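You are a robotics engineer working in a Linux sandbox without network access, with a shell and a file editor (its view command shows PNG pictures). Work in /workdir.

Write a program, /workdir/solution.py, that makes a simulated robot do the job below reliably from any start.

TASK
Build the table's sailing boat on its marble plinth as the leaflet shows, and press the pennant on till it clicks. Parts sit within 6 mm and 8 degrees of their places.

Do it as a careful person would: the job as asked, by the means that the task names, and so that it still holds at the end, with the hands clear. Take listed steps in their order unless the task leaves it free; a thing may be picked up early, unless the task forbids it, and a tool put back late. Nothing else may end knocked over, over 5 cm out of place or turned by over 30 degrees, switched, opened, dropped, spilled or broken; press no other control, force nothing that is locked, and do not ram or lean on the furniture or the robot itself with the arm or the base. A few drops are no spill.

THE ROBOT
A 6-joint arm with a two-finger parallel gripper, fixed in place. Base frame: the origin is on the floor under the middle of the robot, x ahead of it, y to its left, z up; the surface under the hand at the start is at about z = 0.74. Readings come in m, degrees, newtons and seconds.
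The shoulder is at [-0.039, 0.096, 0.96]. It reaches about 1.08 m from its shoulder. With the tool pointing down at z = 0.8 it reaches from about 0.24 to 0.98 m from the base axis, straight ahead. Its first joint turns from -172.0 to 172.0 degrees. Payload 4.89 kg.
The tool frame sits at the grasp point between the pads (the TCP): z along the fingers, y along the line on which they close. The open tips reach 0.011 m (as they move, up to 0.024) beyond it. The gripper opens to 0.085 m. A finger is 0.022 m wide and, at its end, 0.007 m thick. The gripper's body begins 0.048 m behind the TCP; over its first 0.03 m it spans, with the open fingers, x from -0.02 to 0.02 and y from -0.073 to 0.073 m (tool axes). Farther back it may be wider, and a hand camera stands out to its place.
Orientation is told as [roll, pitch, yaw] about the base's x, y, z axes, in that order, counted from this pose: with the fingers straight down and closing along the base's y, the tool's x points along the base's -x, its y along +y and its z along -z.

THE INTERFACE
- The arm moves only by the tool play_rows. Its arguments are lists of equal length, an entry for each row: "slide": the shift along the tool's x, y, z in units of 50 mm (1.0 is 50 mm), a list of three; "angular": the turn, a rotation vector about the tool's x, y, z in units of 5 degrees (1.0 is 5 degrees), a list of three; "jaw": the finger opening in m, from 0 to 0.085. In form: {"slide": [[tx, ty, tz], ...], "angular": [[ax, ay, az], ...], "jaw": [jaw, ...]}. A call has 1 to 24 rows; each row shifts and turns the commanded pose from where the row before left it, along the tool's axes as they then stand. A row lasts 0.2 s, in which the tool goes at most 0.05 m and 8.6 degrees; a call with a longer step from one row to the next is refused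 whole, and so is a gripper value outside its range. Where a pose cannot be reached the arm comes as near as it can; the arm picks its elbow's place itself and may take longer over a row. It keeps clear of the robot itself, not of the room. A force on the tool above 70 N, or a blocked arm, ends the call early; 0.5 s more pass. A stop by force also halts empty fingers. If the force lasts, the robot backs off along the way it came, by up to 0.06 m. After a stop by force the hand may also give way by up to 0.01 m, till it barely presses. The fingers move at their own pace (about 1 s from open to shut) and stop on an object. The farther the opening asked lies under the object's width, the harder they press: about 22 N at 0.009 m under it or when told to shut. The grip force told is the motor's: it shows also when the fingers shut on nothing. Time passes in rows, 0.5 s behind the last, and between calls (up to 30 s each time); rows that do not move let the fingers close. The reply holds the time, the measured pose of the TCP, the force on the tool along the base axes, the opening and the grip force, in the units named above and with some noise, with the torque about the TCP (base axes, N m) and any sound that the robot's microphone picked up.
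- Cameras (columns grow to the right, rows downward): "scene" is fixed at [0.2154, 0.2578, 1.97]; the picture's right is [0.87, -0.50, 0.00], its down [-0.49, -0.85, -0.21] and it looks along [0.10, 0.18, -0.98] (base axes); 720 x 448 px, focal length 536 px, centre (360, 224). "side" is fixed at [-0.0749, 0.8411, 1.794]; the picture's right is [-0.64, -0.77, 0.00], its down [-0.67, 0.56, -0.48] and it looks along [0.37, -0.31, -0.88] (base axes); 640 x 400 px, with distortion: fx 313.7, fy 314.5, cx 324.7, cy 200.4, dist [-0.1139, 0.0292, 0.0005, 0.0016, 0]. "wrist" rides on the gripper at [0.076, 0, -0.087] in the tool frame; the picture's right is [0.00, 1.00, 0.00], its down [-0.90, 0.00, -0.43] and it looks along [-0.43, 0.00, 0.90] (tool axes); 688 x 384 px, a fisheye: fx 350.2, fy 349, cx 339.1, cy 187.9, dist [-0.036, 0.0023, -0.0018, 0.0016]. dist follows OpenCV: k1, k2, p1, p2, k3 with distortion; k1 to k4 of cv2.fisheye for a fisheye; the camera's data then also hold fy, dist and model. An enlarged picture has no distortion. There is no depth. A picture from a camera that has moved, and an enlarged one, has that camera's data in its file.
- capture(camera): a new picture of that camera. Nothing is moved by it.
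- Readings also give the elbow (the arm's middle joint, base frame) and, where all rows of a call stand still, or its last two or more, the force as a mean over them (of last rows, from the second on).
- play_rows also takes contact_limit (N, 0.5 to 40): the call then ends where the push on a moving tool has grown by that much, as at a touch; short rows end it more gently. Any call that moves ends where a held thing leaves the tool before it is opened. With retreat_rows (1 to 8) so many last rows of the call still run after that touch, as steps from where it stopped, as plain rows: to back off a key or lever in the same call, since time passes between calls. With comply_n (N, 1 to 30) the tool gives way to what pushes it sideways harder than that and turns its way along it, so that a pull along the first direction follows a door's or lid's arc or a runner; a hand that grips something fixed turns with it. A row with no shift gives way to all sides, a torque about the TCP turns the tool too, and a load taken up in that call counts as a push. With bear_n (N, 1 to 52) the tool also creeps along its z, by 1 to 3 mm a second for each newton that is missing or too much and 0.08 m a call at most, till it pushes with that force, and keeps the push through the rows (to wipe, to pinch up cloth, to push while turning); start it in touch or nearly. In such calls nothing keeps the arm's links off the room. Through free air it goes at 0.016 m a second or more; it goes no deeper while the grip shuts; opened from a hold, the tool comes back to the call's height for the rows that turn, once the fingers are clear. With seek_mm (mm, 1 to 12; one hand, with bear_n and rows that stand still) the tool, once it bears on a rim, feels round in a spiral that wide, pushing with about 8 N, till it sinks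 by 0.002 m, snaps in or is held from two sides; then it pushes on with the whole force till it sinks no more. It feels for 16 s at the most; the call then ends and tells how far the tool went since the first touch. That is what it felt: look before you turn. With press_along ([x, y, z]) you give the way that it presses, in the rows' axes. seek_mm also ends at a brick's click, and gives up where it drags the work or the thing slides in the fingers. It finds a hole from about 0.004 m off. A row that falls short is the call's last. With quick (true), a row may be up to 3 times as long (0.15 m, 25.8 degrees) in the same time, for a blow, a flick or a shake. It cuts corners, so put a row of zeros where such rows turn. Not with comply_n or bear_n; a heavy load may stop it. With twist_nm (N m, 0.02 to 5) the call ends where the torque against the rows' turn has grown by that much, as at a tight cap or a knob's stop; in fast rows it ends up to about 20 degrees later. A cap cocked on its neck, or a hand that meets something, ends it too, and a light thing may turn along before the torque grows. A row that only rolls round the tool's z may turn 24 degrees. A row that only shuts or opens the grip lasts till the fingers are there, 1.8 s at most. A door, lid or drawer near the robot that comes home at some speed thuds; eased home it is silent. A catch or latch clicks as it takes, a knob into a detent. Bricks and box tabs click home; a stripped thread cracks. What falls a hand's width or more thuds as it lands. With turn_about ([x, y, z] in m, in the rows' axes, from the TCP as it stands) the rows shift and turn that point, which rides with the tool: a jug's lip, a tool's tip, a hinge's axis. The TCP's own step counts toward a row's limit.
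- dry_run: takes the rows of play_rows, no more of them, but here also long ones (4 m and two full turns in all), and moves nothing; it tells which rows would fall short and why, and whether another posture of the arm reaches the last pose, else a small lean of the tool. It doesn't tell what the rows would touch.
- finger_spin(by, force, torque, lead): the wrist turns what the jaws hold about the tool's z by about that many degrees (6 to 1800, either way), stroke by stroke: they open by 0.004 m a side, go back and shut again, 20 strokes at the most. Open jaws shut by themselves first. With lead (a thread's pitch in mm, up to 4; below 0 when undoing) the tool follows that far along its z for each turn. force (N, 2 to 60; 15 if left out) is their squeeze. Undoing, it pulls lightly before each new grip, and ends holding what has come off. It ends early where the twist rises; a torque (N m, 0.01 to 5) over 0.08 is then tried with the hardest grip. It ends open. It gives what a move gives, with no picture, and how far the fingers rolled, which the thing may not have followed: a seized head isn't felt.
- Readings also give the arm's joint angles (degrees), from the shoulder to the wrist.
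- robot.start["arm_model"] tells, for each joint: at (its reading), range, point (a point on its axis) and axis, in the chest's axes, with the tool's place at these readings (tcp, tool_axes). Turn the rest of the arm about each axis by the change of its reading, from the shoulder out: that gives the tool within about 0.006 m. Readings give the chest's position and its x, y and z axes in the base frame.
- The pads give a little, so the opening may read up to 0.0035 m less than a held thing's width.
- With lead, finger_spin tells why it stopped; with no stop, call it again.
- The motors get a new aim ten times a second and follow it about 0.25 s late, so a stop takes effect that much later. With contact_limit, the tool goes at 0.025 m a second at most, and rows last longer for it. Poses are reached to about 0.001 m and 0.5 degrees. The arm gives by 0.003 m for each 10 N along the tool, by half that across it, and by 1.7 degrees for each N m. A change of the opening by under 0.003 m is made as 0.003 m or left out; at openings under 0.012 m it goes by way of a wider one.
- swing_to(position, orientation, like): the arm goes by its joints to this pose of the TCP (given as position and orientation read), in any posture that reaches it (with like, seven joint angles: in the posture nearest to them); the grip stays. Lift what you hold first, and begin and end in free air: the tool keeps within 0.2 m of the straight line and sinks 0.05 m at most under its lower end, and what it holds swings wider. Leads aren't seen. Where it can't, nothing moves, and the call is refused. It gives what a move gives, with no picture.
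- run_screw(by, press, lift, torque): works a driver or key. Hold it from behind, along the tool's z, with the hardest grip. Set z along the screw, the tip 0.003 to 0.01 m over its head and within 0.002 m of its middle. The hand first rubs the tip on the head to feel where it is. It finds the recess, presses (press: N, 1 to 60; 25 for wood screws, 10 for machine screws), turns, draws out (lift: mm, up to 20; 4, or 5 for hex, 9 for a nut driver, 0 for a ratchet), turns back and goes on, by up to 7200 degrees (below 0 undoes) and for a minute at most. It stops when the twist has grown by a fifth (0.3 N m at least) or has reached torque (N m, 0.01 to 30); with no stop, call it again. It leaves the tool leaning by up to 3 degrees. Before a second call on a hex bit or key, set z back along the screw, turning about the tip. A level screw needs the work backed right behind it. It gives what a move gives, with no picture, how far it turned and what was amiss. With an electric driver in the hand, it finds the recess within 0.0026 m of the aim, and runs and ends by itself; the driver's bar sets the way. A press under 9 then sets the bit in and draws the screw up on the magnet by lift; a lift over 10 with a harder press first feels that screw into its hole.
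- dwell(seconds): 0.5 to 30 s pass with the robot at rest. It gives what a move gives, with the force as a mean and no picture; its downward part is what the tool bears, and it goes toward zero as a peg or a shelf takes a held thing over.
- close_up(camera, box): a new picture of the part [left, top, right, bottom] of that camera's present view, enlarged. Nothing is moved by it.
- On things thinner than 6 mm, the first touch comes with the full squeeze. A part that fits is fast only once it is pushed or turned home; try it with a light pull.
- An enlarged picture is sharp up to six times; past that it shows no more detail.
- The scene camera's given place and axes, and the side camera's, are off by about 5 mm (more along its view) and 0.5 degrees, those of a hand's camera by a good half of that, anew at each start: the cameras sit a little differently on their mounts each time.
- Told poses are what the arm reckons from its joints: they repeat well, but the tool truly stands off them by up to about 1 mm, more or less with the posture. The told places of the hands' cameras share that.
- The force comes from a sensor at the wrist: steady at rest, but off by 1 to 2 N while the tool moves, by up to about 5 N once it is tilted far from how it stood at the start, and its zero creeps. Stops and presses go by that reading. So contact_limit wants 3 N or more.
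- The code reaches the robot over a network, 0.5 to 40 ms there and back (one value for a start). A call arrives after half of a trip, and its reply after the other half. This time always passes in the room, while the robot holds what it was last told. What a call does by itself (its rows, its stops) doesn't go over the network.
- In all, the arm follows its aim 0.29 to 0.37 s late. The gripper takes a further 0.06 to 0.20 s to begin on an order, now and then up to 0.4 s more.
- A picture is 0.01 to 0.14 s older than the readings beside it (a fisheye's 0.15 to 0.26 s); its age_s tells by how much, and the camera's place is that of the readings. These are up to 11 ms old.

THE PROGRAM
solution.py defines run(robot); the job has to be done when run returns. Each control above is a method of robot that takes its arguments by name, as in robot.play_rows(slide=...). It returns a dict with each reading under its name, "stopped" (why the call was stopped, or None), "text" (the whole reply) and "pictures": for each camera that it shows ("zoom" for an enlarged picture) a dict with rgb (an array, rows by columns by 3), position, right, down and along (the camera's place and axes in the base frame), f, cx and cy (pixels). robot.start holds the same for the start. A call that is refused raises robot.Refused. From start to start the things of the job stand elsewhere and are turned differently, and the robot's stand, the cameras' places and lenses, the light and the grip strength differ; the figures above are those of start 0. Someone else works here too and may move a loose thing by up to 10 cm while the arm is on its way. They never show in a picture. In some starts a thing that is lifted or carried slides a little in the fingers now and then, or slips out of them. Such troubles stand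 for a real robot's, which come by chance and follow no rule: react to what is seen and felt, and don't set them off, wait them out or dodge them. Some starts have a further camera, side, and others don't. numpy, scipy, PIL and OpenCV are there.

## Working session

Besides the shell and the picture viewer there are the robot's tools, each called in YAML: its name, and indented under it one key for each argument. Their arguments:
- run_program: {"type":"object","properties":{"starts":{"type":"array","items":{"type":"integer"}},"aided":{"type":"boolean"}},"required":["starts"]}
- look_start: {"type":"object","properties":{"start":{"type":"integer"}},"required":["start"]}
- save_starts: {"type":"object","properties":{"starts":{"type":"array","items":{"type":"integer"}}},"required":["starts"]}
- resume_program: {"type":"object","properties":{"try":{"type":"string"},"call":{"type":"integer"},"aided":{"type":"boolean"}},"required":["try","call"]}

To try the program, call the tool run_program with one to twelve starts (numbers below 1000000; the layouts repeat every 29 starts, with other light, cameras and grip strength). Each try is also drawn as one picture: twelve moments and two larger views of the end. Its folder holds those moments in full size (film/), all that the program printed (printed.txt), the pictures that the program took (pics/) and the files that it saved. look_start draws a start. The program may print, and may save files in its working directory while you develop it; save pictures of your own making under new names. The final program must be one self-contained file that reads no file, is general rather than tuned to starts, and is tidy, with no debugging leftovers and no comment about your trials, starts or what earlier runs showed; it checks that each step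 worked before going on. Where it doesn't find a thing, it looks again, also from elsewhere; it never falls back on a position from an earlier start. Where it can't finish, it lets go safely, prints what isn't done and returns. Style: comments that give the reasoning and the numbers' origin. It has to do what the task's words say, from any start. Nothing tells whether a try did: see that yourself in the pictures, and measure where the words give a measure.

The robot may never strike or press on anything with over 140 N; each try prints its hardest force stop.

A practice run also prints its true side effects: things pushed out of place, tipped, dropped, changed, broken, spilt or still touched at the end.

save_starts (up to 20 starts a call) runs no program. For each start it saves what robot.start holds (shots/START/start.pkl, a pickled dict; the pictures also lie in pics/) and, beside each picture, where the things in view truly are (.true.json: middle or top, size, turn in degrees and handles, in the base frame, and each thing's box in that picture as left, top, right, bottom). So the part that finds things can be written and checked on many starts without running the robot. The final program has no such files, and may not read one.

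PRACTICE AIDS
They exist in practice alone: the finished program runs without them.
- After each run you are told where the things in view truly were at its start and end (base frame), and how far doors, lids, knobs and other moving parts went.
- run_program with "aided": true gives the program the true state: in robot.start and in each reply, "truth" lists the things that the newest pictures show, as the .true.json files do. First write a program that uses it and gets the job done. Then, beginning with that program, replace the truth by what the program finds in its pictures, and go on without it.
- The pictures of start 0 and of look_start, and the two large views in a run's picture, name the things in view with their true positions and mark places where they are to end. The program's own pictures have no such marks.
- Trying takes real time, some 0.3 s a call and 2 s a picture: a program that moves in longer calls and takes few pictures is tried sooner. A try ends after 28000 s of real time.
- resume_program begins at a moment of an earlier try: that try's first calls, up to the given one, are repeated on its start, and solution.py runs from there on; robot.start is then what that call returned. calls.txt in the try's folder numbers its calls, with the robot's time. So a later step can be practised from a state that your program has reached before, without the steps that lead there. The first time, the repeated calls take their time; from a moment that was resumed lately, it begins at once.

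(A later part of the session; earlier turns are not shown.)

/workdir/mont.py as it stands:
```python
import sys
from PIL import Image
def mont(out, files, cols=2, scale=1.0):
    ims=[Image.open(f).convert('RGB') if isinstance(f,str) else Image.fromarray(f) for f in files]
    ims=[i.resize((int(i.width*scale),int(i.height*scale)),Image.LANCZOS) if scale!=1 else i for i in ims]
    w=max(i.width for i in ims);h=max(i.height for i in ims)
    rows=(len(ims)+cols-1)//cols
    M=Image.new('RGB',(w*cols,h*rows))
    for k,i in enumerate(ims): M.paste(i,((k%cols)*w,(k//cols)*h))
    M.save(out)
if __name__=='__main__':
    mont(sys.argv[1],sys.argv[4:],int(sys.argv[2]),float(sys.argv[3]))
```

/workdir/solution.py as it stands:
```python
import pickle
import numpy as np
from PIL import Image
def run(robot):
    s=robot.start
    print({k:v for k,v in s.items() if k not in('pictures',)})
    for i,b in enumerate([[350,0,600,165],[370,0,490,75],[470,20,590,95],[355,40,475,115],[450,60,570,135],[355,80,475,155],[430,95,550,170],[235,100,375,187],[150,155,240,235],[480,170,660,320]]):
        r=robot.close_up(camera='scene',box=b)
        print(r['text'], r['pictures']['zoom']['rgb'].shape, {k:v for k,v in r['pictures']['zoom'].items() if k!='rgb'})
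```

```bash
cd /workdir; mkdir -p dev; cat > dev/x0.py <<'E'
import numpy as np, pickle, time
from scipy.spatial.transform import Rotation as Rot
R0=np.diag([-1.,1,-1])
def pose_of(r):
    T=np.eye(4); T[:3,:3]=Rot.from_euler('xyz',r['orientation'],degrees=True).as_matrix()@R0; T[:3,3]=r['position']; return T
CAM=np.eye(4); CAM[:3,:3]=np.array([[0,1,0],[-0.9029,0,-0.4298],[-0.4298,0,0.9029]]).T; CAM[:3,3]=[0.0765,0,-0.0862]
def ik(T):
    z=T[:3,2]; W=T[:3,3]-0.2421*z-np.array([0.06,0,0.96])
    q1=np.arctan2(W[1],W[0])-np.arcsin(0.134/np.hypot(W[0],W[1]))
    e=np.array([np.cos(q1),np.sin(q1),0]); n=np.array([-e[1],e[0],0])
    d=-np.arcsin(z@n); ph=np.arctan2(-z@e,-z[2])
    a=W@e-0.1*np.cos(ph); b=W[2]+0.1*np.sin(ph)
    c=(a*a+b*b-.425**2-.392**2)/(2*.425*.392)
    if abs(c)>1: return None
    q3=np.arccos(c); q2=np.arctan2(a,b)-np.arctan2(.392*np.sin(q3),.425+.392*c)
    u=np.cos(ph)*e-np.sin(ph)*np.array([0,0,1.])
    x0=-u; y0=np.cross(z,x0)
    q6=np.arctan2(T[:3,0]@y0,T[:3,0]@x0)
    return np.degrees([q1,q2,q3,q2+q3-ph,np.pi/2+d,q6])
def fk(q):
    q1,q2,q3,q4,q5,q6=np.radians(q)
    e=np.array([np.cos(q1),np.sin(q1),0]); n=np.array([-e[1],e[0],0]); k=np.array([0,0,1.])
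    ph=q2+q3-q4; d=q5-np.pi/2
    u=np.cos(ph)*e-np.sin(ph)*k
    W=np.array([.06,0,.96])+.134*n+.425*(np.sin(q2)*e+np.cos(q2)*k)+.392*(np.sin(q2+q3)*e+np.cos(q2+q3)*k)+.1*u
    z=-(np.cos(ph)*k+np.sin(ph)*e)*np.cos(d)-n*np.sin(d)
    x0=-u;y0=np.cross(z,x0); x=np.cos(q6)*x0+np.sin(q6)*y0
    T=np.eye(4);T[:3,0]=x;T[:3,1]=np.cross(z,x);T[:3,2]=z;T[:3,3]=W+.2421*z
    return T
class A:
    def __init__(s,robot):
        s.robot=robot; s.r=robot.start; s.jaw=0.085; s.n=0
    @property
    def T(s): return pose_of(s.r)
    def play(s,Ts,**kw):
        cur=s.T; sl=[];an=[]
        for T in Ts:
            D=np.linalg.inv(cur)@T; sl.append((D[:3,3]/.05).tolist()); an.append((Rot.from_matrix(D[:3,:3]).as_rotvec(degrees=True)/5).tolist()); cur=T
        for i in range(0,len(sl),24):
            s.r=s.robot.play_rows(slide=sl[i:i+24],angular=an[i:i+24],jaw=[s.jaw]*len(sl[i:i+24]),**kw)
            if s.r['stopped']: print('STOP',s.r['stopped']); break
    def line(s,T,step=.04,ang=7,**kw):
        A_=s.T; rv=Rot.from_matrix(A_[:3,:3].T@T[:3,:3]).as_rotvec()
        n=int(max(1,np.ceil(np.linalg.norm(T[:3,3]-A_[:3,3])/step),np.ceil(np.degrees(np.linalg.norm(rv))/ang)))
        Ts=[]
        for t in np.arange(1,n+1)/n:
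            M=np.eye(4);M[:3,:3]=A_[:3,:3]@Rot.from_rotvec(rv*t).as_matrix();M[:3,3]=A_[:3,3]*(1-t)+T[:3,3]*t;Ts.append(M)
        s.play(Ts,**kw)
    def joint(s,T):
        qa=ik(s.T);qb=ik(T); n=1
        while True:
            Ts=[fk(qa+(qb-qa)*t) for t in np.arange(n+1)/n]
            if all(np.linalg.norm(a[:3,3]-b[:3,3])<.045 and Rot.from_matrix(a[:3,:3].T@b[:3,:3]).magnitude()<.14 for a,b in zip(Ts,Ts[1:])): break
            n+=1
        s.play(Ts[1:])
    def go(s,T,h=1.06):
        a=s.T.copy(); b=T.copy()
        if a[2,3]<h-.01:
            a[2,3]=h
            while ik(a) is None or ik(a)[2]<15: a[:2,3]*=.98
            s.line(a)
        b[2,3]=max(h,b[2,3])
        while ik(b) is None or ik(b)[2]<15: b[:2,3]*=.98
        s.joint(b); s.line(T)
    def zoom(s,P,size):
        C=s.T@CAM; p=C[:3,:3].T@(np.array(P)-C[:3,3]); th=np.arctan2(np.hypot(p[0],p[1]),p[2]); r=350*th*(1-.036*th*th)/max(1e-9,np.hypot(p[0],p[1]))
        u,v=339+p[0]*r,188+p[1]*r; h=max(32,350*size/2/np.linalg.norm(p)); w=h*688/384
        s.r2=s.robot.close_up(camera='wrist',box=[float(max(0,u-w)),float(max(0,v-h)),float(min(688,u+w)),float(min(384,v+h))]); s.n+=1
        return s.r2['pictures']['zoom']
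def view(P,dist,az,tilt):
    "camera looks at P, heading az, tilt from vertical"
    az,tilt=np.radians([az,tilt]); h=np.array([np.cos(az),np.sin(az),0]); al=np.sin(tilt)*h-np.array([0,0,np.cos(tilt)])
    ri=np.array([-h[1],h[0],0]); C=np.eye(4);C[:3,0]=ri;C[:3,2]=al;C[:3,1]=np.cross(al,ri);C[:3,3]=np.array(P)-dist*al
    return C@np.linalg.inv(CAM)
E
cp dev/x0.py solution.py; cat >> solution.py <<'E'
def run(robot):
    a=A(robot); tr={t['name']:t for t in robot.start['truth']}
    print(ik(a.T),robot.start['joint angles'])
    T=view(tr['marble plinth']['centre'],.28,45,50)
    t=time.time();a.go(T);print(time.time()-t)
    print(a.r['text']); print(list(a.r), list(a.r.get('pictures',{})))
    print(np.round(np.linalg.inv(T)@a.T,4), ik(a.T))
    t=time.time();z=a.zoom(tr['marble plinth']['centre'],.15);print(time.time()-t); print({k:v for k,v in z.items() if k!='rgb'}, a.r2['text'],list(a.r2))
    r=robot.capture(camera='wrist'); print(r['text'],list(r)); z=r['pictures']['wrist'];print({k:v for k,v in z.items() if k!='rgb'})
    r=robot.close_up(camera='wrist',box=[500,250,640,330]); z=r['pictures']['zoom'];print({k:v for k,v in z.items() if k!='rgb'})
    r=robot.dwell(seconds=.5); print(r['text']); a.r=r;print(np.round(np.linalg.inv(T)@a.T,4))
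    print(robot.dry_run(slide=[[0,0,-1]],angular=[[0,0,0]],jaw=[.08]))
    print([x for x in dir(robot) if not x.startswith('_')])
E
```

```text
(no output)
```

run_program:
  starts: [0]
  aided: true

```text
start 0: the program ran to its end; ended at 6 s after 8 calls; force stops 0; side effects: none; picture: runs/003_start0/film.png
truly, at the start (base frame, m): boat hull middle [0.327, 0.724, 0.771], turned 126.0 degrees; blue cabin middle [0.787, 0.045, 0.75], turned -19.0 degrees; red lifebuoy middle [0.023, 0.821, 0.745], turned -62.0 degrees; steering wheel middle [0.055, 0.67, 0.748], turned 14.0 degrees; boat rudder middle [0.67, 0.378, 0.746], turned -53.0 degrees; blue mizzen sail middle [0.242, 0.52, 0.816], turned -34.0 degrees; orange jib sail middle [0.656, 0.205, 0.83], turned -33.0 degrees; white main sail middle [0.265, 0.589, 0.846], turned -34.0 degrees; red pennant middle [0.647, 0.128, 0.781], turned -33.0 degrees; sail block middle [0.238, 0.565, 0.755], turned -34.0 degrees; marble plinth middle [0.428, 0.428, 0.763], turned -45.0 degrees
truly, at the end (base frame, m): boat hull middle [0.327, 0.724, 0.771], turned 126.0 degrees; blue cabin middle [0.787, 0.045, 0.75], turned -19.0 degrees; red lifebuoy middle [0.023, 0.821, 0.745], turned -62.0 degrees; steering wheel middle [0.055, 0.67, 0.748], turned 14.0 degrees; boat rudder middle [0.67, 0.378, 0.746], turned -53.0 degrees; blue mizzen sail middle [0.242, 0.52, 0.816], turned -34.0 degrees; orange jib sail middle [0.656, 0.205, 0.83], turned -33.0 degrees; white main sail middle [0.265, 0.589, 0.846], turned -34.0 degrees; red pennant middle [0.647, 0.128, 0.781], turned -33.0 degrees; marble plinth middle [0.428, 0.428, 0.763], turned -45.0 degrees; sail block middle [0.238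, 0.565, 0.755], turned -34.0 degrees; fittings block middle [0.63, 0.181, 0.76], turned -33.0 degrees
long': array([ 0.5461,  0.5392, -0.6412]), 'f': 808.8, 'cx': -409.2, 'cy': 4.7, 'age_s': 0.239}
time: 5.8
position: [0.3495, 0.35, 0.8966]
orientation: [-0.2, -24.6, 44.9]
contact_force: [1.2, -1.0, 0.2]
mean force: [1.18, -1.26, 0.11]
wrist_torque: [0.13, 0.14, 0.11]
grip_width: 0.0851
grip_force: 0.0
joint angles: [29.8, -0.7, 0.0, 142.6, 165.9, 84.0, -13.7]
elbow: [0.0521, 0.0039, 1.3851]
chest position: [-0.0001, -0.0001, 0.9599]
chest axes: [[1.0, 0.0, 0.0], [0.0, 1.0, 0.0], [0.0, 0.0, 1.0]]
[[ 1.0e+00 -1.6e-03 -1.0e-03  1.3e-03]
 [ 1.6e-03  1.0e+00 -4.2e-03  4.0e-04]
 [ 1.0e-03  4.2e-03  1.0e+00 -9.0e-04]
 [ 0.0e+00  0.0e+00  0.0e+00  1.0e+00]]
{'stopped': None, 'text': 'every row is in reach', 'every row is in reach': '', 'truth': [{'name': 'boat hull', 'centre': [0.327, 0.724, 0.771], 'size': [0.32, 0.058, 0.062], 'yaw': 126.0, 'tilt': 0, 'foot_top_z': [0.74, 0.802]}, {'name': 'blue cabin', 'centre': [0.787, 0.045, 0.75], 'size': [0.078, 0.036, 0.02], 'yaw': -19.0, 'tilt': 0, 'foot_top_z': [0.74, 0.76]}, {'name': 'red lifebuoy', 'centre': [0.023, 0.821, 0.745], 'size': [0.036, 0.036, 0.011], 'yaw': -62.0, 'tilt': 0, 'foot_top_z': [0.74, 0.751]}, {'name': 'steering wheel', 'centre': [0.055, 0.67, 0.748], 'size': [0.016, 0.032, 0.062], 'yaw': 14.0, 'tilt': 90, 'foot_top_z': [0.74, 0.756]}, {'name': 'boat rudder', 'centre': [0.67, 0.378, 0.746], 'size': [0.054, 0.012, 0.043], 'yaw': -53.0, 'tilt': 90, 'foot_top_z': [0.74, 0.752]}, {'name': 'blue mizzen sail', 'centre': [0.242, 0.52, 0.816], 'size': [0.07, 0.011, 0.137], 'yaw': -34.0, 'tilt': 1, 'foot_top_z': [0.747, 0.885]}, {'name': 'orange jib sail', 'centre': [0.656, 0.205, 0.83], 'size': [0.102, 0.008, 0.165],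 'yaw': -33.0, 'tilt': 2, 'foot_top_z': [0.745, 0.914]}, {'name': 'white main sail', 'centre': [0.265, 0.589, 0.846], 'size': [0.106, 0.011, 0.2], 'yaw': -34.0, 'tilt': 2, 'foot_top_z': [0.744, 0.948]}, {'name': 'red pennant', 'centre': [0.647, 0.128, 0.781], 'size': [0.05, 0.015, 0.022], 'yaw': -33.0, 'tilt': 0, 'foot_top_z': [0.77, 0.792]}, {'name': 'marble plinth', 'centre': [0.428, 0.428, 0.763], 'size': [0.24, 0.1, 0.046], 'yaw': -45.0, 'tilt': 0, 'foot_top_z': [0.74, 0.786]}, {'name': 'sail block', 'centre': [0.238, 0.565, 0.755], 'size': [0.17, 0.12, 0.03], 'yaw': -34.0, 'tilt': 0, 'foot_top_z': [0.74, 0.77]}, {'name': 'fittings block', 'centre': [0.63, 0.181, 0.76], 'size': [0.17, 0.12, 0.04], 'yaw': -33.0, 'tilt': 0, 'foot_top_z': [0.74, 0.78]}], 'pictures': {}}
['Refused', 'start']
```

```bash
cd /workdir; cut -c1-700 runs/003_start0/printed.txt | head -50; cat runs/003_start0/calls.txt | cut -c1-200; ls runs/003_start0/pics; python3 mont.py v/a.png 2 1 $(ls runs/003_start0/pics/*.png | tail -3)
```

```text
[ 46.04552516  -4.00348949 113.8932509  109.8897614   90.
  46.04552516] [46.1, -4.0, 0.0, 113.9, 109.9, 90.0, 46.0]
2.506547212600708
time: 4.8
position: [0.3496, 0.3501, 0.8965]
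orientation: [-0.2, -24.6, 44.9]
contact_force: [1.4, -1.5, 0.1]
wrist_torque: [0.18, 0.17, 0.13]
grip_width: 0.0851
grip_force: 0.0
joint angles: [29.9, -0.6, 0.0, 142.6, 165.9, 84.0, -13.7]
elbow: [0.0521, 0.0039, 1.3851]
joints allow a turn about the tool's z of: [190.0, -160.0]
chest position: [-0.0001, -0.0001, 0.9599]
chest axes: [[1.0, 0.0, 0.0], [0.0, 1.0, 0.0], [0.0, 0.0, 1.0]]
['stopped', 'text', 'time', 'position', 'orientation', 'contact_force', 'wrist_torque', 'grip_width', 'grip_force', 'joint angles', 'elbow', "joints allow a turn about the tool's z of", 'chest position', 'chest axes', 'truth', 'pictures'] []
[[ 1.0e+00 -1.6e-03 -1.0e-03  1.2e-03]
 [ 1.6e-03  1.0e+00 -4.2e-03  4.0e-04]
 [ 1.0e-03  4.2e-03  1.0e+00 -7.0e-04]
 [ 0.0e+00  0.0e+00  0.0e+00  1.0e+00]] [ 29.87742283  -0.65421521 142.64589171 165.89381914  84.00003696
 -13.70788315]
1.510545015335083
{'position': array([0.2746, 0.2763, 0.9429]), 'right': array([-0.704 ,  0.7102, -0.0025]), 'down': array([0.454 , 0.4528, 0.7674]), 'along': array([ 0.5461,  0.5391, -0.6413]), 'f': 637.6, 'cx': 342.9, 'cy': 341.9, 'age_s': 0.236} 1.82 times; it has an f, cx and cy of its own ['stopped', 'text', '1.82 times; it has an f, cx and cy of its own', 'truth', 'pictures']
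taken ['stopped', 'text', 'taken', 'truth', 'pictures']
{'position': array([0.2745, 0.2763, 0.9429]), 'right': array([-0.704 ,  0.7102, -0.0024]), 'down': array([0.4541, 0.4528, 0.7674]), 'along': array([ 0.5461,  0.5391, -0.6412]), 'f': 350.2, 'cx': 339.1, 'cy': 187.9, 'fy': 349.0, 'dist': array([-0.036 ,  0.0023, -0.0018,  0.0016]), 'model': 'fisheye', 'age_s': 0.209}
{'position': array([0.2745, 0.2763, 0.9429]), 'right': array([-0.704 ,  0.7102, -0.0024]), 'down': array([0.454 , 0.4527, 0.7675]), 'along': array([ 0.5461,  0.5392, -0.6412]), 'f': 808.8, 'cx': -409.2, 'cy': 4.7, 'age_s': 0.239}
time: 5.8
position: [0.3495, 0.35, 0.8966]
orientation: [-0.2, -24.6, 44.9]
contact_force: [1.2, -1.0, 0.2]
mean force: [1.18, -1.26, 0.11]
wrist_torque: [0.13, 0.14, 0.11]
grip_width: 0.0851
grip_force: 0.0
joint angles: [29.8, -0.7, 0.0, 142.6, 165.9, 84.0, -13.7]
elbow: [0.0521, 0.0039, 1.3851]
chest position: [-0.0001, -0.0001, 0.9599]
chest axes: [[1.0, 0.0, 0.0], [0.0, 1.0, 0.0], [0.0, 0.0, 1.0]]
[[ 1.0e+00 -1.6e-03 -1.0e-03  1.3e-03]
 [ 1.6e-03  1.0e+00 -4.2e-03  4.0e-04]
 [ 1.0e-03  4.2e-03  1.0e+00 -9.0e-04]
 [ 0.0e+00  0.0e+00  0.0e+00  1.0e+00]]
{'stopped': None, 'text': 'every row is in reach', 'every row is in reach': '', 'truth': [{'name': 'boat hull', 'centre': [0.327, 0.724, 0.771], 'size': [0.32, 0.058, 0.062], 'yaw': 126.0, 'tilt': 0, 'foot_top_z': [0.74, 0.802]}, {'name': 'blue cabin', 'centre': [0.787, 0.045, 0.75], 'size': [0.078, 0.036, 0.02], 'yaw': -19.0, 'tilt': 0, 'foot_top_z': [0.74, 0.76]}, {'name': 'red lifebuoy', 'centre': [0.023, 0.821, 0.745], 'size': [0.036, 0.036, 0.011], 'yaw': -62.0, 'tilt': 0, 'foot_top_z': [0.74, 0.751]}, {'name': 'steering wheel', 'centre': [0.055, 0.67, 0.748], 'size': [0.016, 0.032, 0.062], 'yaw': 14.0, 'tilt': 90, 'foot_top_z':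 [0.74, 0.756]}, {'name': 'boat rudder', 'centre': [0.67, 0
['Refused', 'start']
1 1.1 s play_rows
2 3.1 s play_rows
3 4.8 s play_rows
4 4.8 s close_up
5 4.8 s capture
6 4.8 s close_up
7 5.8 s dwell
8 5.8 s dry_run
000_scene.json
000_scene.png
000_side.json
000_side.png
000_wrist.json
000_wrist.png
004_zoom.json
004_zoom.png
005_wrist.json
005_wrist.png
006_zoom.json
006_zoom.png
```

View /workdir/v/a.png

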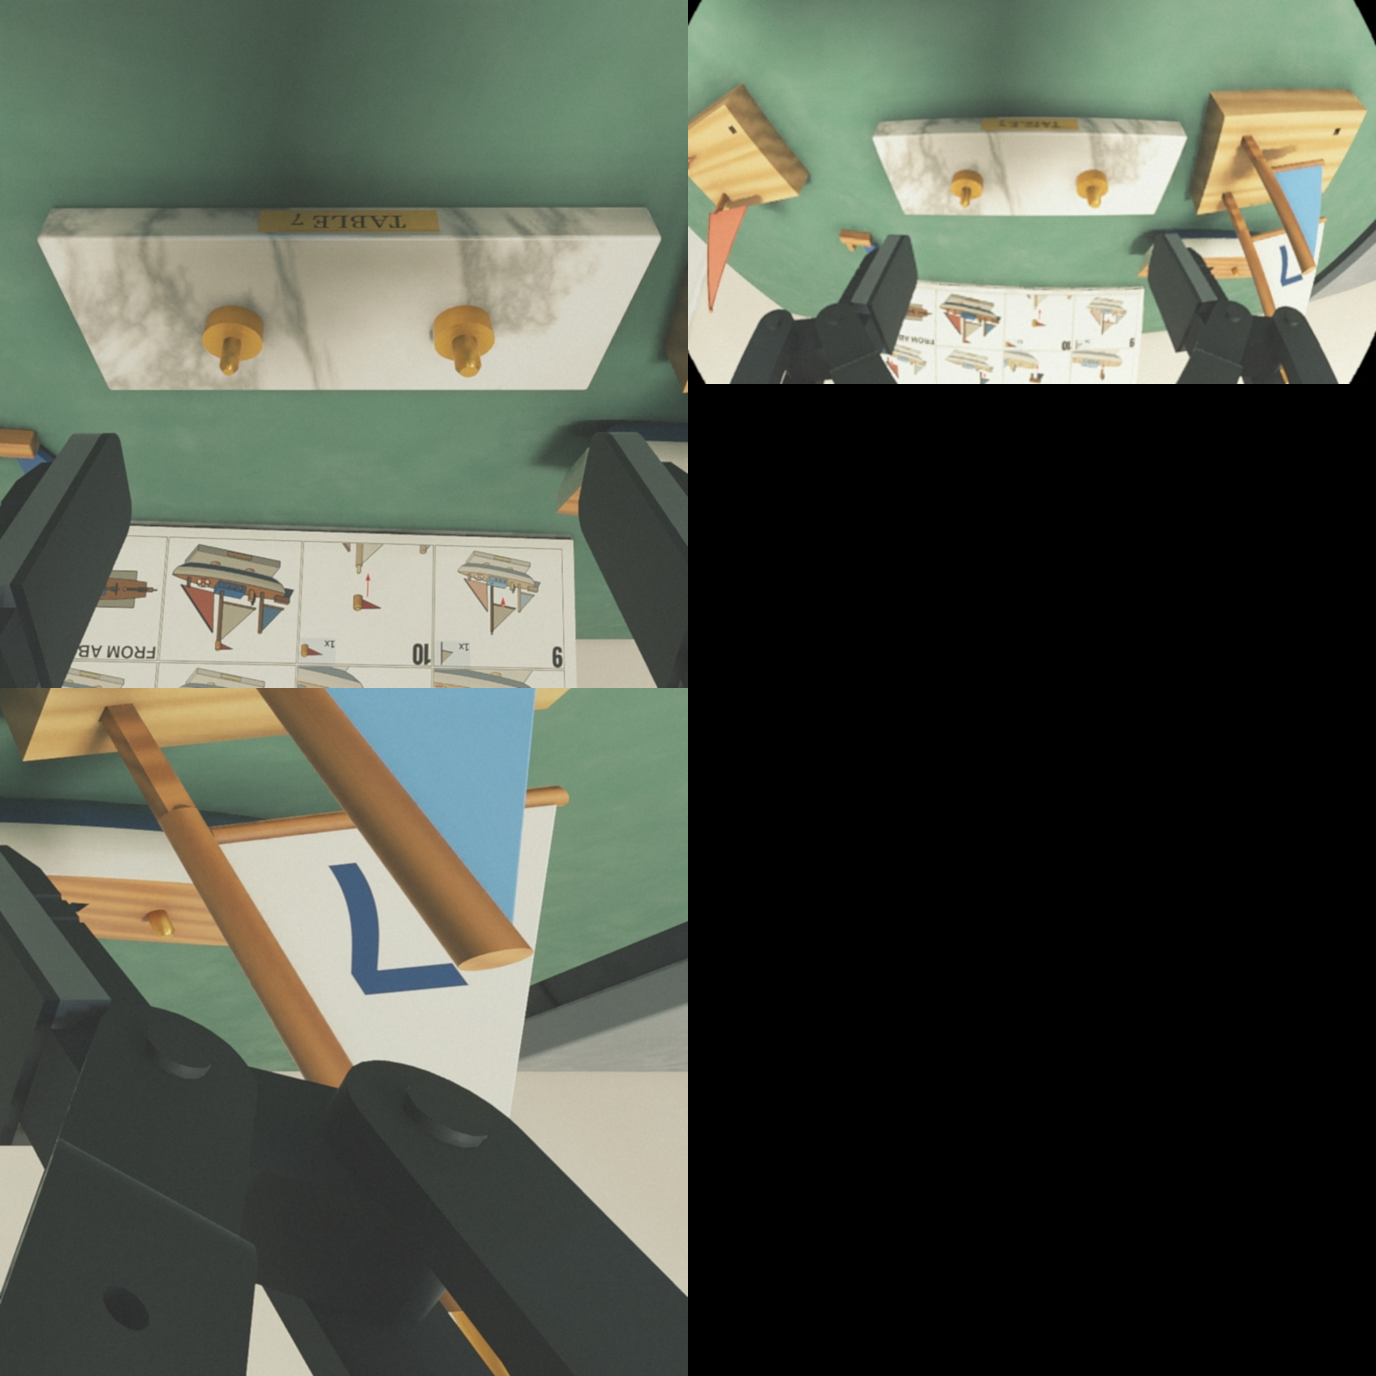

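```bash
cd /workdir; cat >> dev/x0.py <<'E'
def clear(T,truth,m=.012):
    pts=[(x,y,z) for x in(-.011,.011) for y in(-.06,-.042,.042,.06) for z in np.arange(-.05,.015,.01)]
    pts+=[(x,y,z) for x in(-.04,0,.04) for y in np.arange(-.075,.08,.015) for z in (-.05,-.08,-.12,-.16,-.2,-.25)]
    pts+=[(x,y,z) for x in(.05,.075,.1) for y in(-.03,0,.03) for z in (-.07,-.1,-.13)]
    P=np.array(pts)@T[:3,:3].T+T[:3,3]
    if P[:,2].min()<.74+m: return False
    for t in truth:
        R=Rot.from_euler('z',t['yaw'],degrees=True).as_matrix(); h=np.array(t['size'])/2
        if t['tilt']>20: h=np.array([.04,.04,.01])
        d=np.maximum(np.abs((P-t['centre'])@R)-h,0)
        if np.linalg.norm(d,axis=1).min()<m: return False
    return True
def survey(robot,jobs):
    a=A(robot); tr={t['name']:t for t in robot.start['truth']}; out=[]
    for name,off,size,views in jobs:
        t=tr[name]; P=np.array(t['centre'])+Rot.from_euler('z',t['yaw'],degrees=True).apply(off)
        for d,az,tilt in views:
            ok=False
            for dd in (0,.02,.04,.07,.1,.14):
                T=view(P,d+dd,t['yaw']+az,tilt); q=ik(T)
                if q is not None and 15<q[2]<155 and abs(q[5])<172 and -60<q[3]<200 and 35<q[4]<145 and clear(T,tr.values()): ok=True;break
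            if not ok: print('skip',name,d,az,tilt); continue
            a.go(T,1.03); a.r=robot.dwell(seconds=.5); z=a.zoom(P,size)
            out.append(dict(name=name,view=(d+dd,az,tilt),pic=z,T=a.T,q=a.r['joint angles']))
    pickle.dump((tr,out),open('survey.pkl','wb'))
    return a
E
cp dev/x0.py solution.py; cat >> solution.py <<'E'
def run(robot):
    ring=lambda d,t,azs:[(d,az,t) for az in azs]
    jobs=[('steering wheel',(0,0,0),.05,[(.16,90,0),(.16,0,0)]+ring(.15,45,(0,90,180,270,45))),
     ('boat rudder',(0,0,0),.05,[(.16,90,0),(.16,0,0)]+ring(.15,45,(0,90,180,270,135))),
     ('red lifebuoy',(0,0,0),.04,[(.16,150,0),(.15,150,50)]),
     ('blue cabin',(0,0,0),.06,[(.16,0,0),(.16,90,0)]+ring(.15,45,(0,90,-45))),
     ('red pennant',(0,0,0),.04,[(.16,0,0),(.16,90,0)]+ring(.15,55,(0,90,45,135))),
     ('marble plinth',(0,0,0),.14,[(.2,90,0),(.2,0,0),(.2,180,0),(.2,90,45)]),
     ('marble plinth',(.05,0,.005),.04,[(.16,90,60)]),('marble plinth',(-.05,0,.005),.04,[(.16,90,60)]),
     ('boat hull',(0,0,.01),.2,[(.25,-90,0),(.25,0,0),(.25,180,10),(.25,-90,35)]),
     ('boat hull',(.08,0,.01),.1,[(.17,-90,0),(.17,-60,50),(.17,0,30)]),
     ('boat hull',(-.08,0,.01),.1,[(.17,-90,0),(.17,-60,55),(.17,0,55)]),
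     ('blue mizzen sail',(0,0,0),.09,ring(.2,65,(90,50,130))+ring(.2,40,(90,180,0))),
     ('white main sail',(0,0,0),.13,ring(.25,60,(90,50,130))+ring(.25,40,(180,0,-90))),
     ('white main sail',(.045,0,.09),.04,ring(.16,70,(90,130))+[(.16,90,0)]),
     ('orange jib sail',(0,0,0),.11,ring(.22,65,(90,50,130))+ring(.22,40,(90,180,0,-90))),
    ]
    a=survey(robot,jobs)
    a.go(view([.45,.3,.8],.3,45+90,25))
    for cam in('side','scene'):
        p=robot.start['pictures'][cam]; d=(a.T@[0,0,-.08,1])[:3]-p['position']; u=p['cx']+p['f']*(d@p['right'])/(d@p['along']); v=p['cy']+p['f']*(d@p['down'])/(d@p['along'])
        robot.close_up(camera=cam,box=[u-80,v-50,u+80,v+50])
E
```

```text
(no output)
```

run_program:
  starts: [0]
  aided: true

```text
start 0: the program ran to its end; ended at 463 s after 310 calls; force stops 0; side effects: none; picture: runs/004_start0/film.png
truly, at the start (base frame, m): boat hull middle [0.327, 0.724, 0.771], turned 126.0 degrees; blue cabin middle [0.787, 0.045, 0.75], turned -19.0 degrees; red lifebuoy middle [0.023, 0.821, 0.745], turned -62.0 degrees; steering wheel middle [0.055, 0.67, 0.748], turned 14.0 degrees; boat rudder middle [0.67, 0.378, 0.746], turned -53.0 degrees; blue mizzen sail middle [0.242, 0.52, 0.816], turned -34.0 degrees; orange jib sail middle [0.656, 0.205, 0.83], turned -33.0 degrees; white main sail middle [0.265, 0.589, 0.846], turned -34.0 degrees; red pennant middle [0.647, 0.128, 0.781], turned -33.0 degrees; sail block middle [0.238, 0.565, 0.755], turned -34.0 degrees; marble plinth middle [0.428, 0.428, 0.763], turned -45.0 degrees
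truly, at the end (base frame, m): boat hull middle [0.327, 0.724, 0.771], turned 126.0 degrees; blue cabin middle [0.787, 0.045, 0.75], turned -19.0 degrees; red lifebuoy middle [0.023, 0.821, 0.745], turned -62.0 degrees; steering wheel middle [0.055, 0.67, 0.748], turned 14.0 degrees; boat rudder middle [0.67, 0.378, 0.746], turned -53.0 degrees; blue mizzen sail middle [0.242, 0.52, 0.816], turned -34.0 degrees; orange jib sail middle [0.656, 0.205, 0.83], turned -33.0 degrees; white main sail middle [0.265, 0.589, 0.846], turned -34.0 degrees; red pennant middle [0.647, 0.128, 0.781], turned -33.0 degrees; fittings block middle [0.63, 0.181, 0.76], turned -33.0 degrees; marble plinth middle [0.428, 0.428, 0.763], turned -45.0 degrees
skip red lifebuoy 0.16 150 0
skip boat hull 0.25 -90 0
skip boat hull 0.17 -90 0
skip boat hull 0.17 -60 55
skip white main sail 0.25 -90 40
```

```bash
cd /workdir; ls runs/004_start0; python3 - <<'E'
import pickle,cv2
from mont import mont
tr,out=pickle.load(open('runs/004_start0/survey.pkl','rb'))
for i,o in enumerate(out): print(i,o['name'][-8:],o['view'],o['pic']['f'],end=' | ')
def lab(i):
    im=out[i]['pic']['rgb'].copy(); cv2.putText(im,str(i),(5,30),0,1,(255,255,0),2); return im
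mont('v/a.png',[lab(i) for i in range(14)],4,.6)
E
```

```text
calls.txt
film
film.png
pics
printed.txt
solution.py
survey.pkl
0 ng wheel (0.16, 90, 0) 1187.3 | 1 ng wheel (0.16, 0, 0) 1183.6 | 2 ng wheel (0.15, 0, 45) 1099.9 | 3 ng wheel (0.15, 90, 45) 1099.2 | 4 ng wheel (0.15, 180, 45) 1106.2 | 5 ng wheel (0.15, 270, 45) 1105.5 | 6 ng wheel (0.15, 45, 45) 1098.4 | 7 t rudder (0.16, 90, 0) 1180.0 | 8 t rudder (0.16, 0, 0) 1186.4 | 9 t rudder (0.15, 0, 45) 1102.3 | 10 t rudder (0.15, 90, 45) 1093.7 | 11 t rudder (0.15, 180, 45) 1110.3 | 12 t rudder (0.15, 270, 45) 1103.9 | 13 t rudder (0.29000000000000004, 135, 45) 2072.6 | 14 lifebuoy (0.15, 150, 50) 1398.6 | 15 ue cabin (0.16, 0, 0) 967.9 | 16 ue cabin (0.16, 90, 0) 964.3 | 17 ue cabin (0.15, 0, 45) 894.8 | 18 ue cabin (0.15, 90, 45) 899.5 | 19 ue cabin (0.15, -45, 45) 899.0 | 20  pennant (0.26, 0, 0) 2072.6 | 21  pennant (0.23, 90, 0) 2075.4 | 22  pennant (0.29000000000000004, 0, 55) 2072.6 | 23  pennant (0.15, 90, 55) 1402.5 | 24  pennant (0.15, 45, 55) 1392.3 | 25  pennant (0.15, 135, 55) 1411.5 | 26 e plinth (0.2, 90, 0) 438.5 | 27 e plinth (0.2, 0, 0) 439.5 | 28 e plinth (0.2, 180, 0) 438.2 | 29 e plinth (0.2, 90, 45) 435.9 | 30 e plinth (0.16, 90, 60) 1499.5 | 31 e plinth (0.16, 90, 60) 1496.5 | 32 oat hull (0.25, 0, 0) 354.0 | 33 oat hull (0.25, 180, 10) 351.5 | 34 oat hull (0.25, -90, 35) 352.1 | 35 oat hull (0.31000000000000005, -60, 50) 1141.5 | 36 oat hull (0.17, 0, 30) 561.6 | 37 oat hull (0.17, -90, 0) 561.6 | 38 oat hull (0.17, 0, 55) 561.8 | 39 zen sail (0.2, 90, 65) 784.5 | 40 zen sail (0.2, 50, 65) 783.7 | 41 zen sail (0.2, 130, 65) 784.9 | 42 zen sail (0.2, 90, 40) 784.1 | 43 zen sail (0.24000000000000002, 180, 40) 962.5 | 44 zen sail (0.30000000000000004, 0, 40) 1234.9 | 45 ain sail (0.25, 90, 60)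 657.0 | 46 ain sail (0.25, 50, 60) 657.5 | 47 ain sail (0.25, 130, 60) 660.9 | 48 ain sail (0.25, 180, 40) 658.9 | 49 ain sail (0.25, 0, 40) 660.6 | 50 ain sail (0.16, 90, 70) 1496.5 | 51 ain sail (0.16, 130, 70) 1499.5 | 52 ain sail (0.16, 90, 0) 1496.5 | 53 jib sail (0.22, 90, 65) 692.1 | 54 jib sail (0.22, 50, 65) 689.0 | 55 jib sail (0.22, 130, 65) 692.4 | 56 jib sail (0.22, 90, 40) 690.9 | 57 jib sail (0.22, 180, 40) 690.9 | 58 jib sail (0.22, 0, 40) 691.2 | 59 jib sail (0.22, -90, 40) 693.0 | 
```

View /workdir/v/a.png

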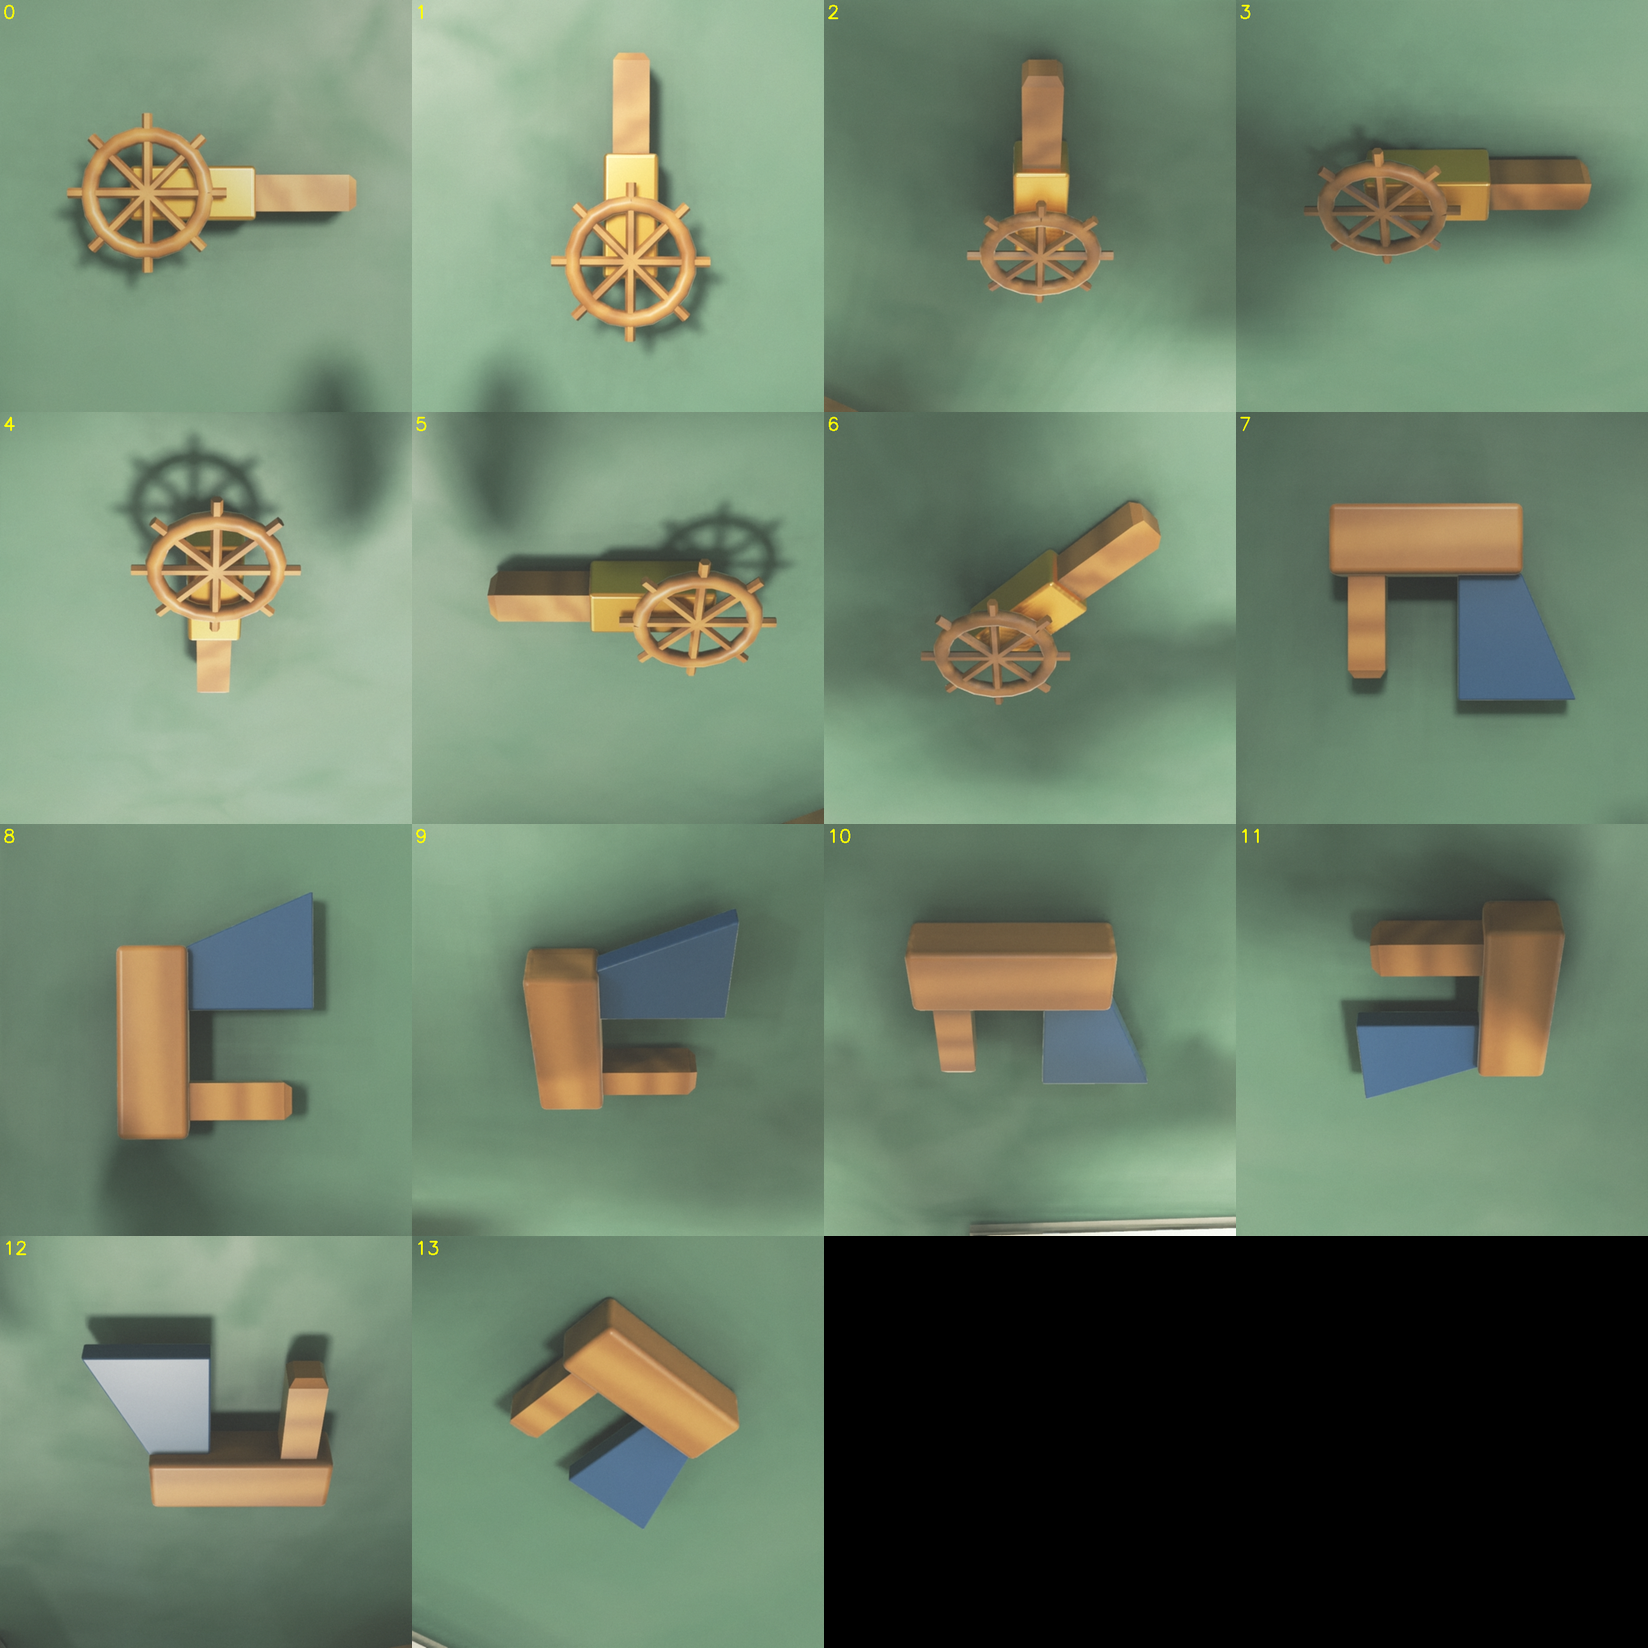

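```bash
cd /workdir; cat > dev/show.py <<'E'
import pickle,cv2,sys
sys.path.insert(0,'/workdir')
from mont import mont
tr,out=pickle.load(open(sys.argv[1],'rb'))
def lab(i):
    im=out[i]['pic']['rgb'].copy(); cv2.putText(im,str(i),(5,30),0,1,(255,255,0),2); return im
mont(sys.argv[2],[lab(int(i)) for i in sys.argv[5:]],int(sys.argv[3]),float(sys.argv[4]))
E
python3 dev/show.py runs/004_start0/survey.pkl v/a.png 4 .55 14 15 18 19 21 23 25 26 30 31 32 34 35 36 37 38;python3 dev/show.py runs/004_start0/survey.pkl v/b.png 4 .55 39 41 43 45 47 48 50 52 53 55 57 58; ls runs/004_start0/pics/*zoom.png | tail -2
```

```text
runs/004_start0/pics/347_zoom.png
runs/004_start0/pics/348_zoom.png
```

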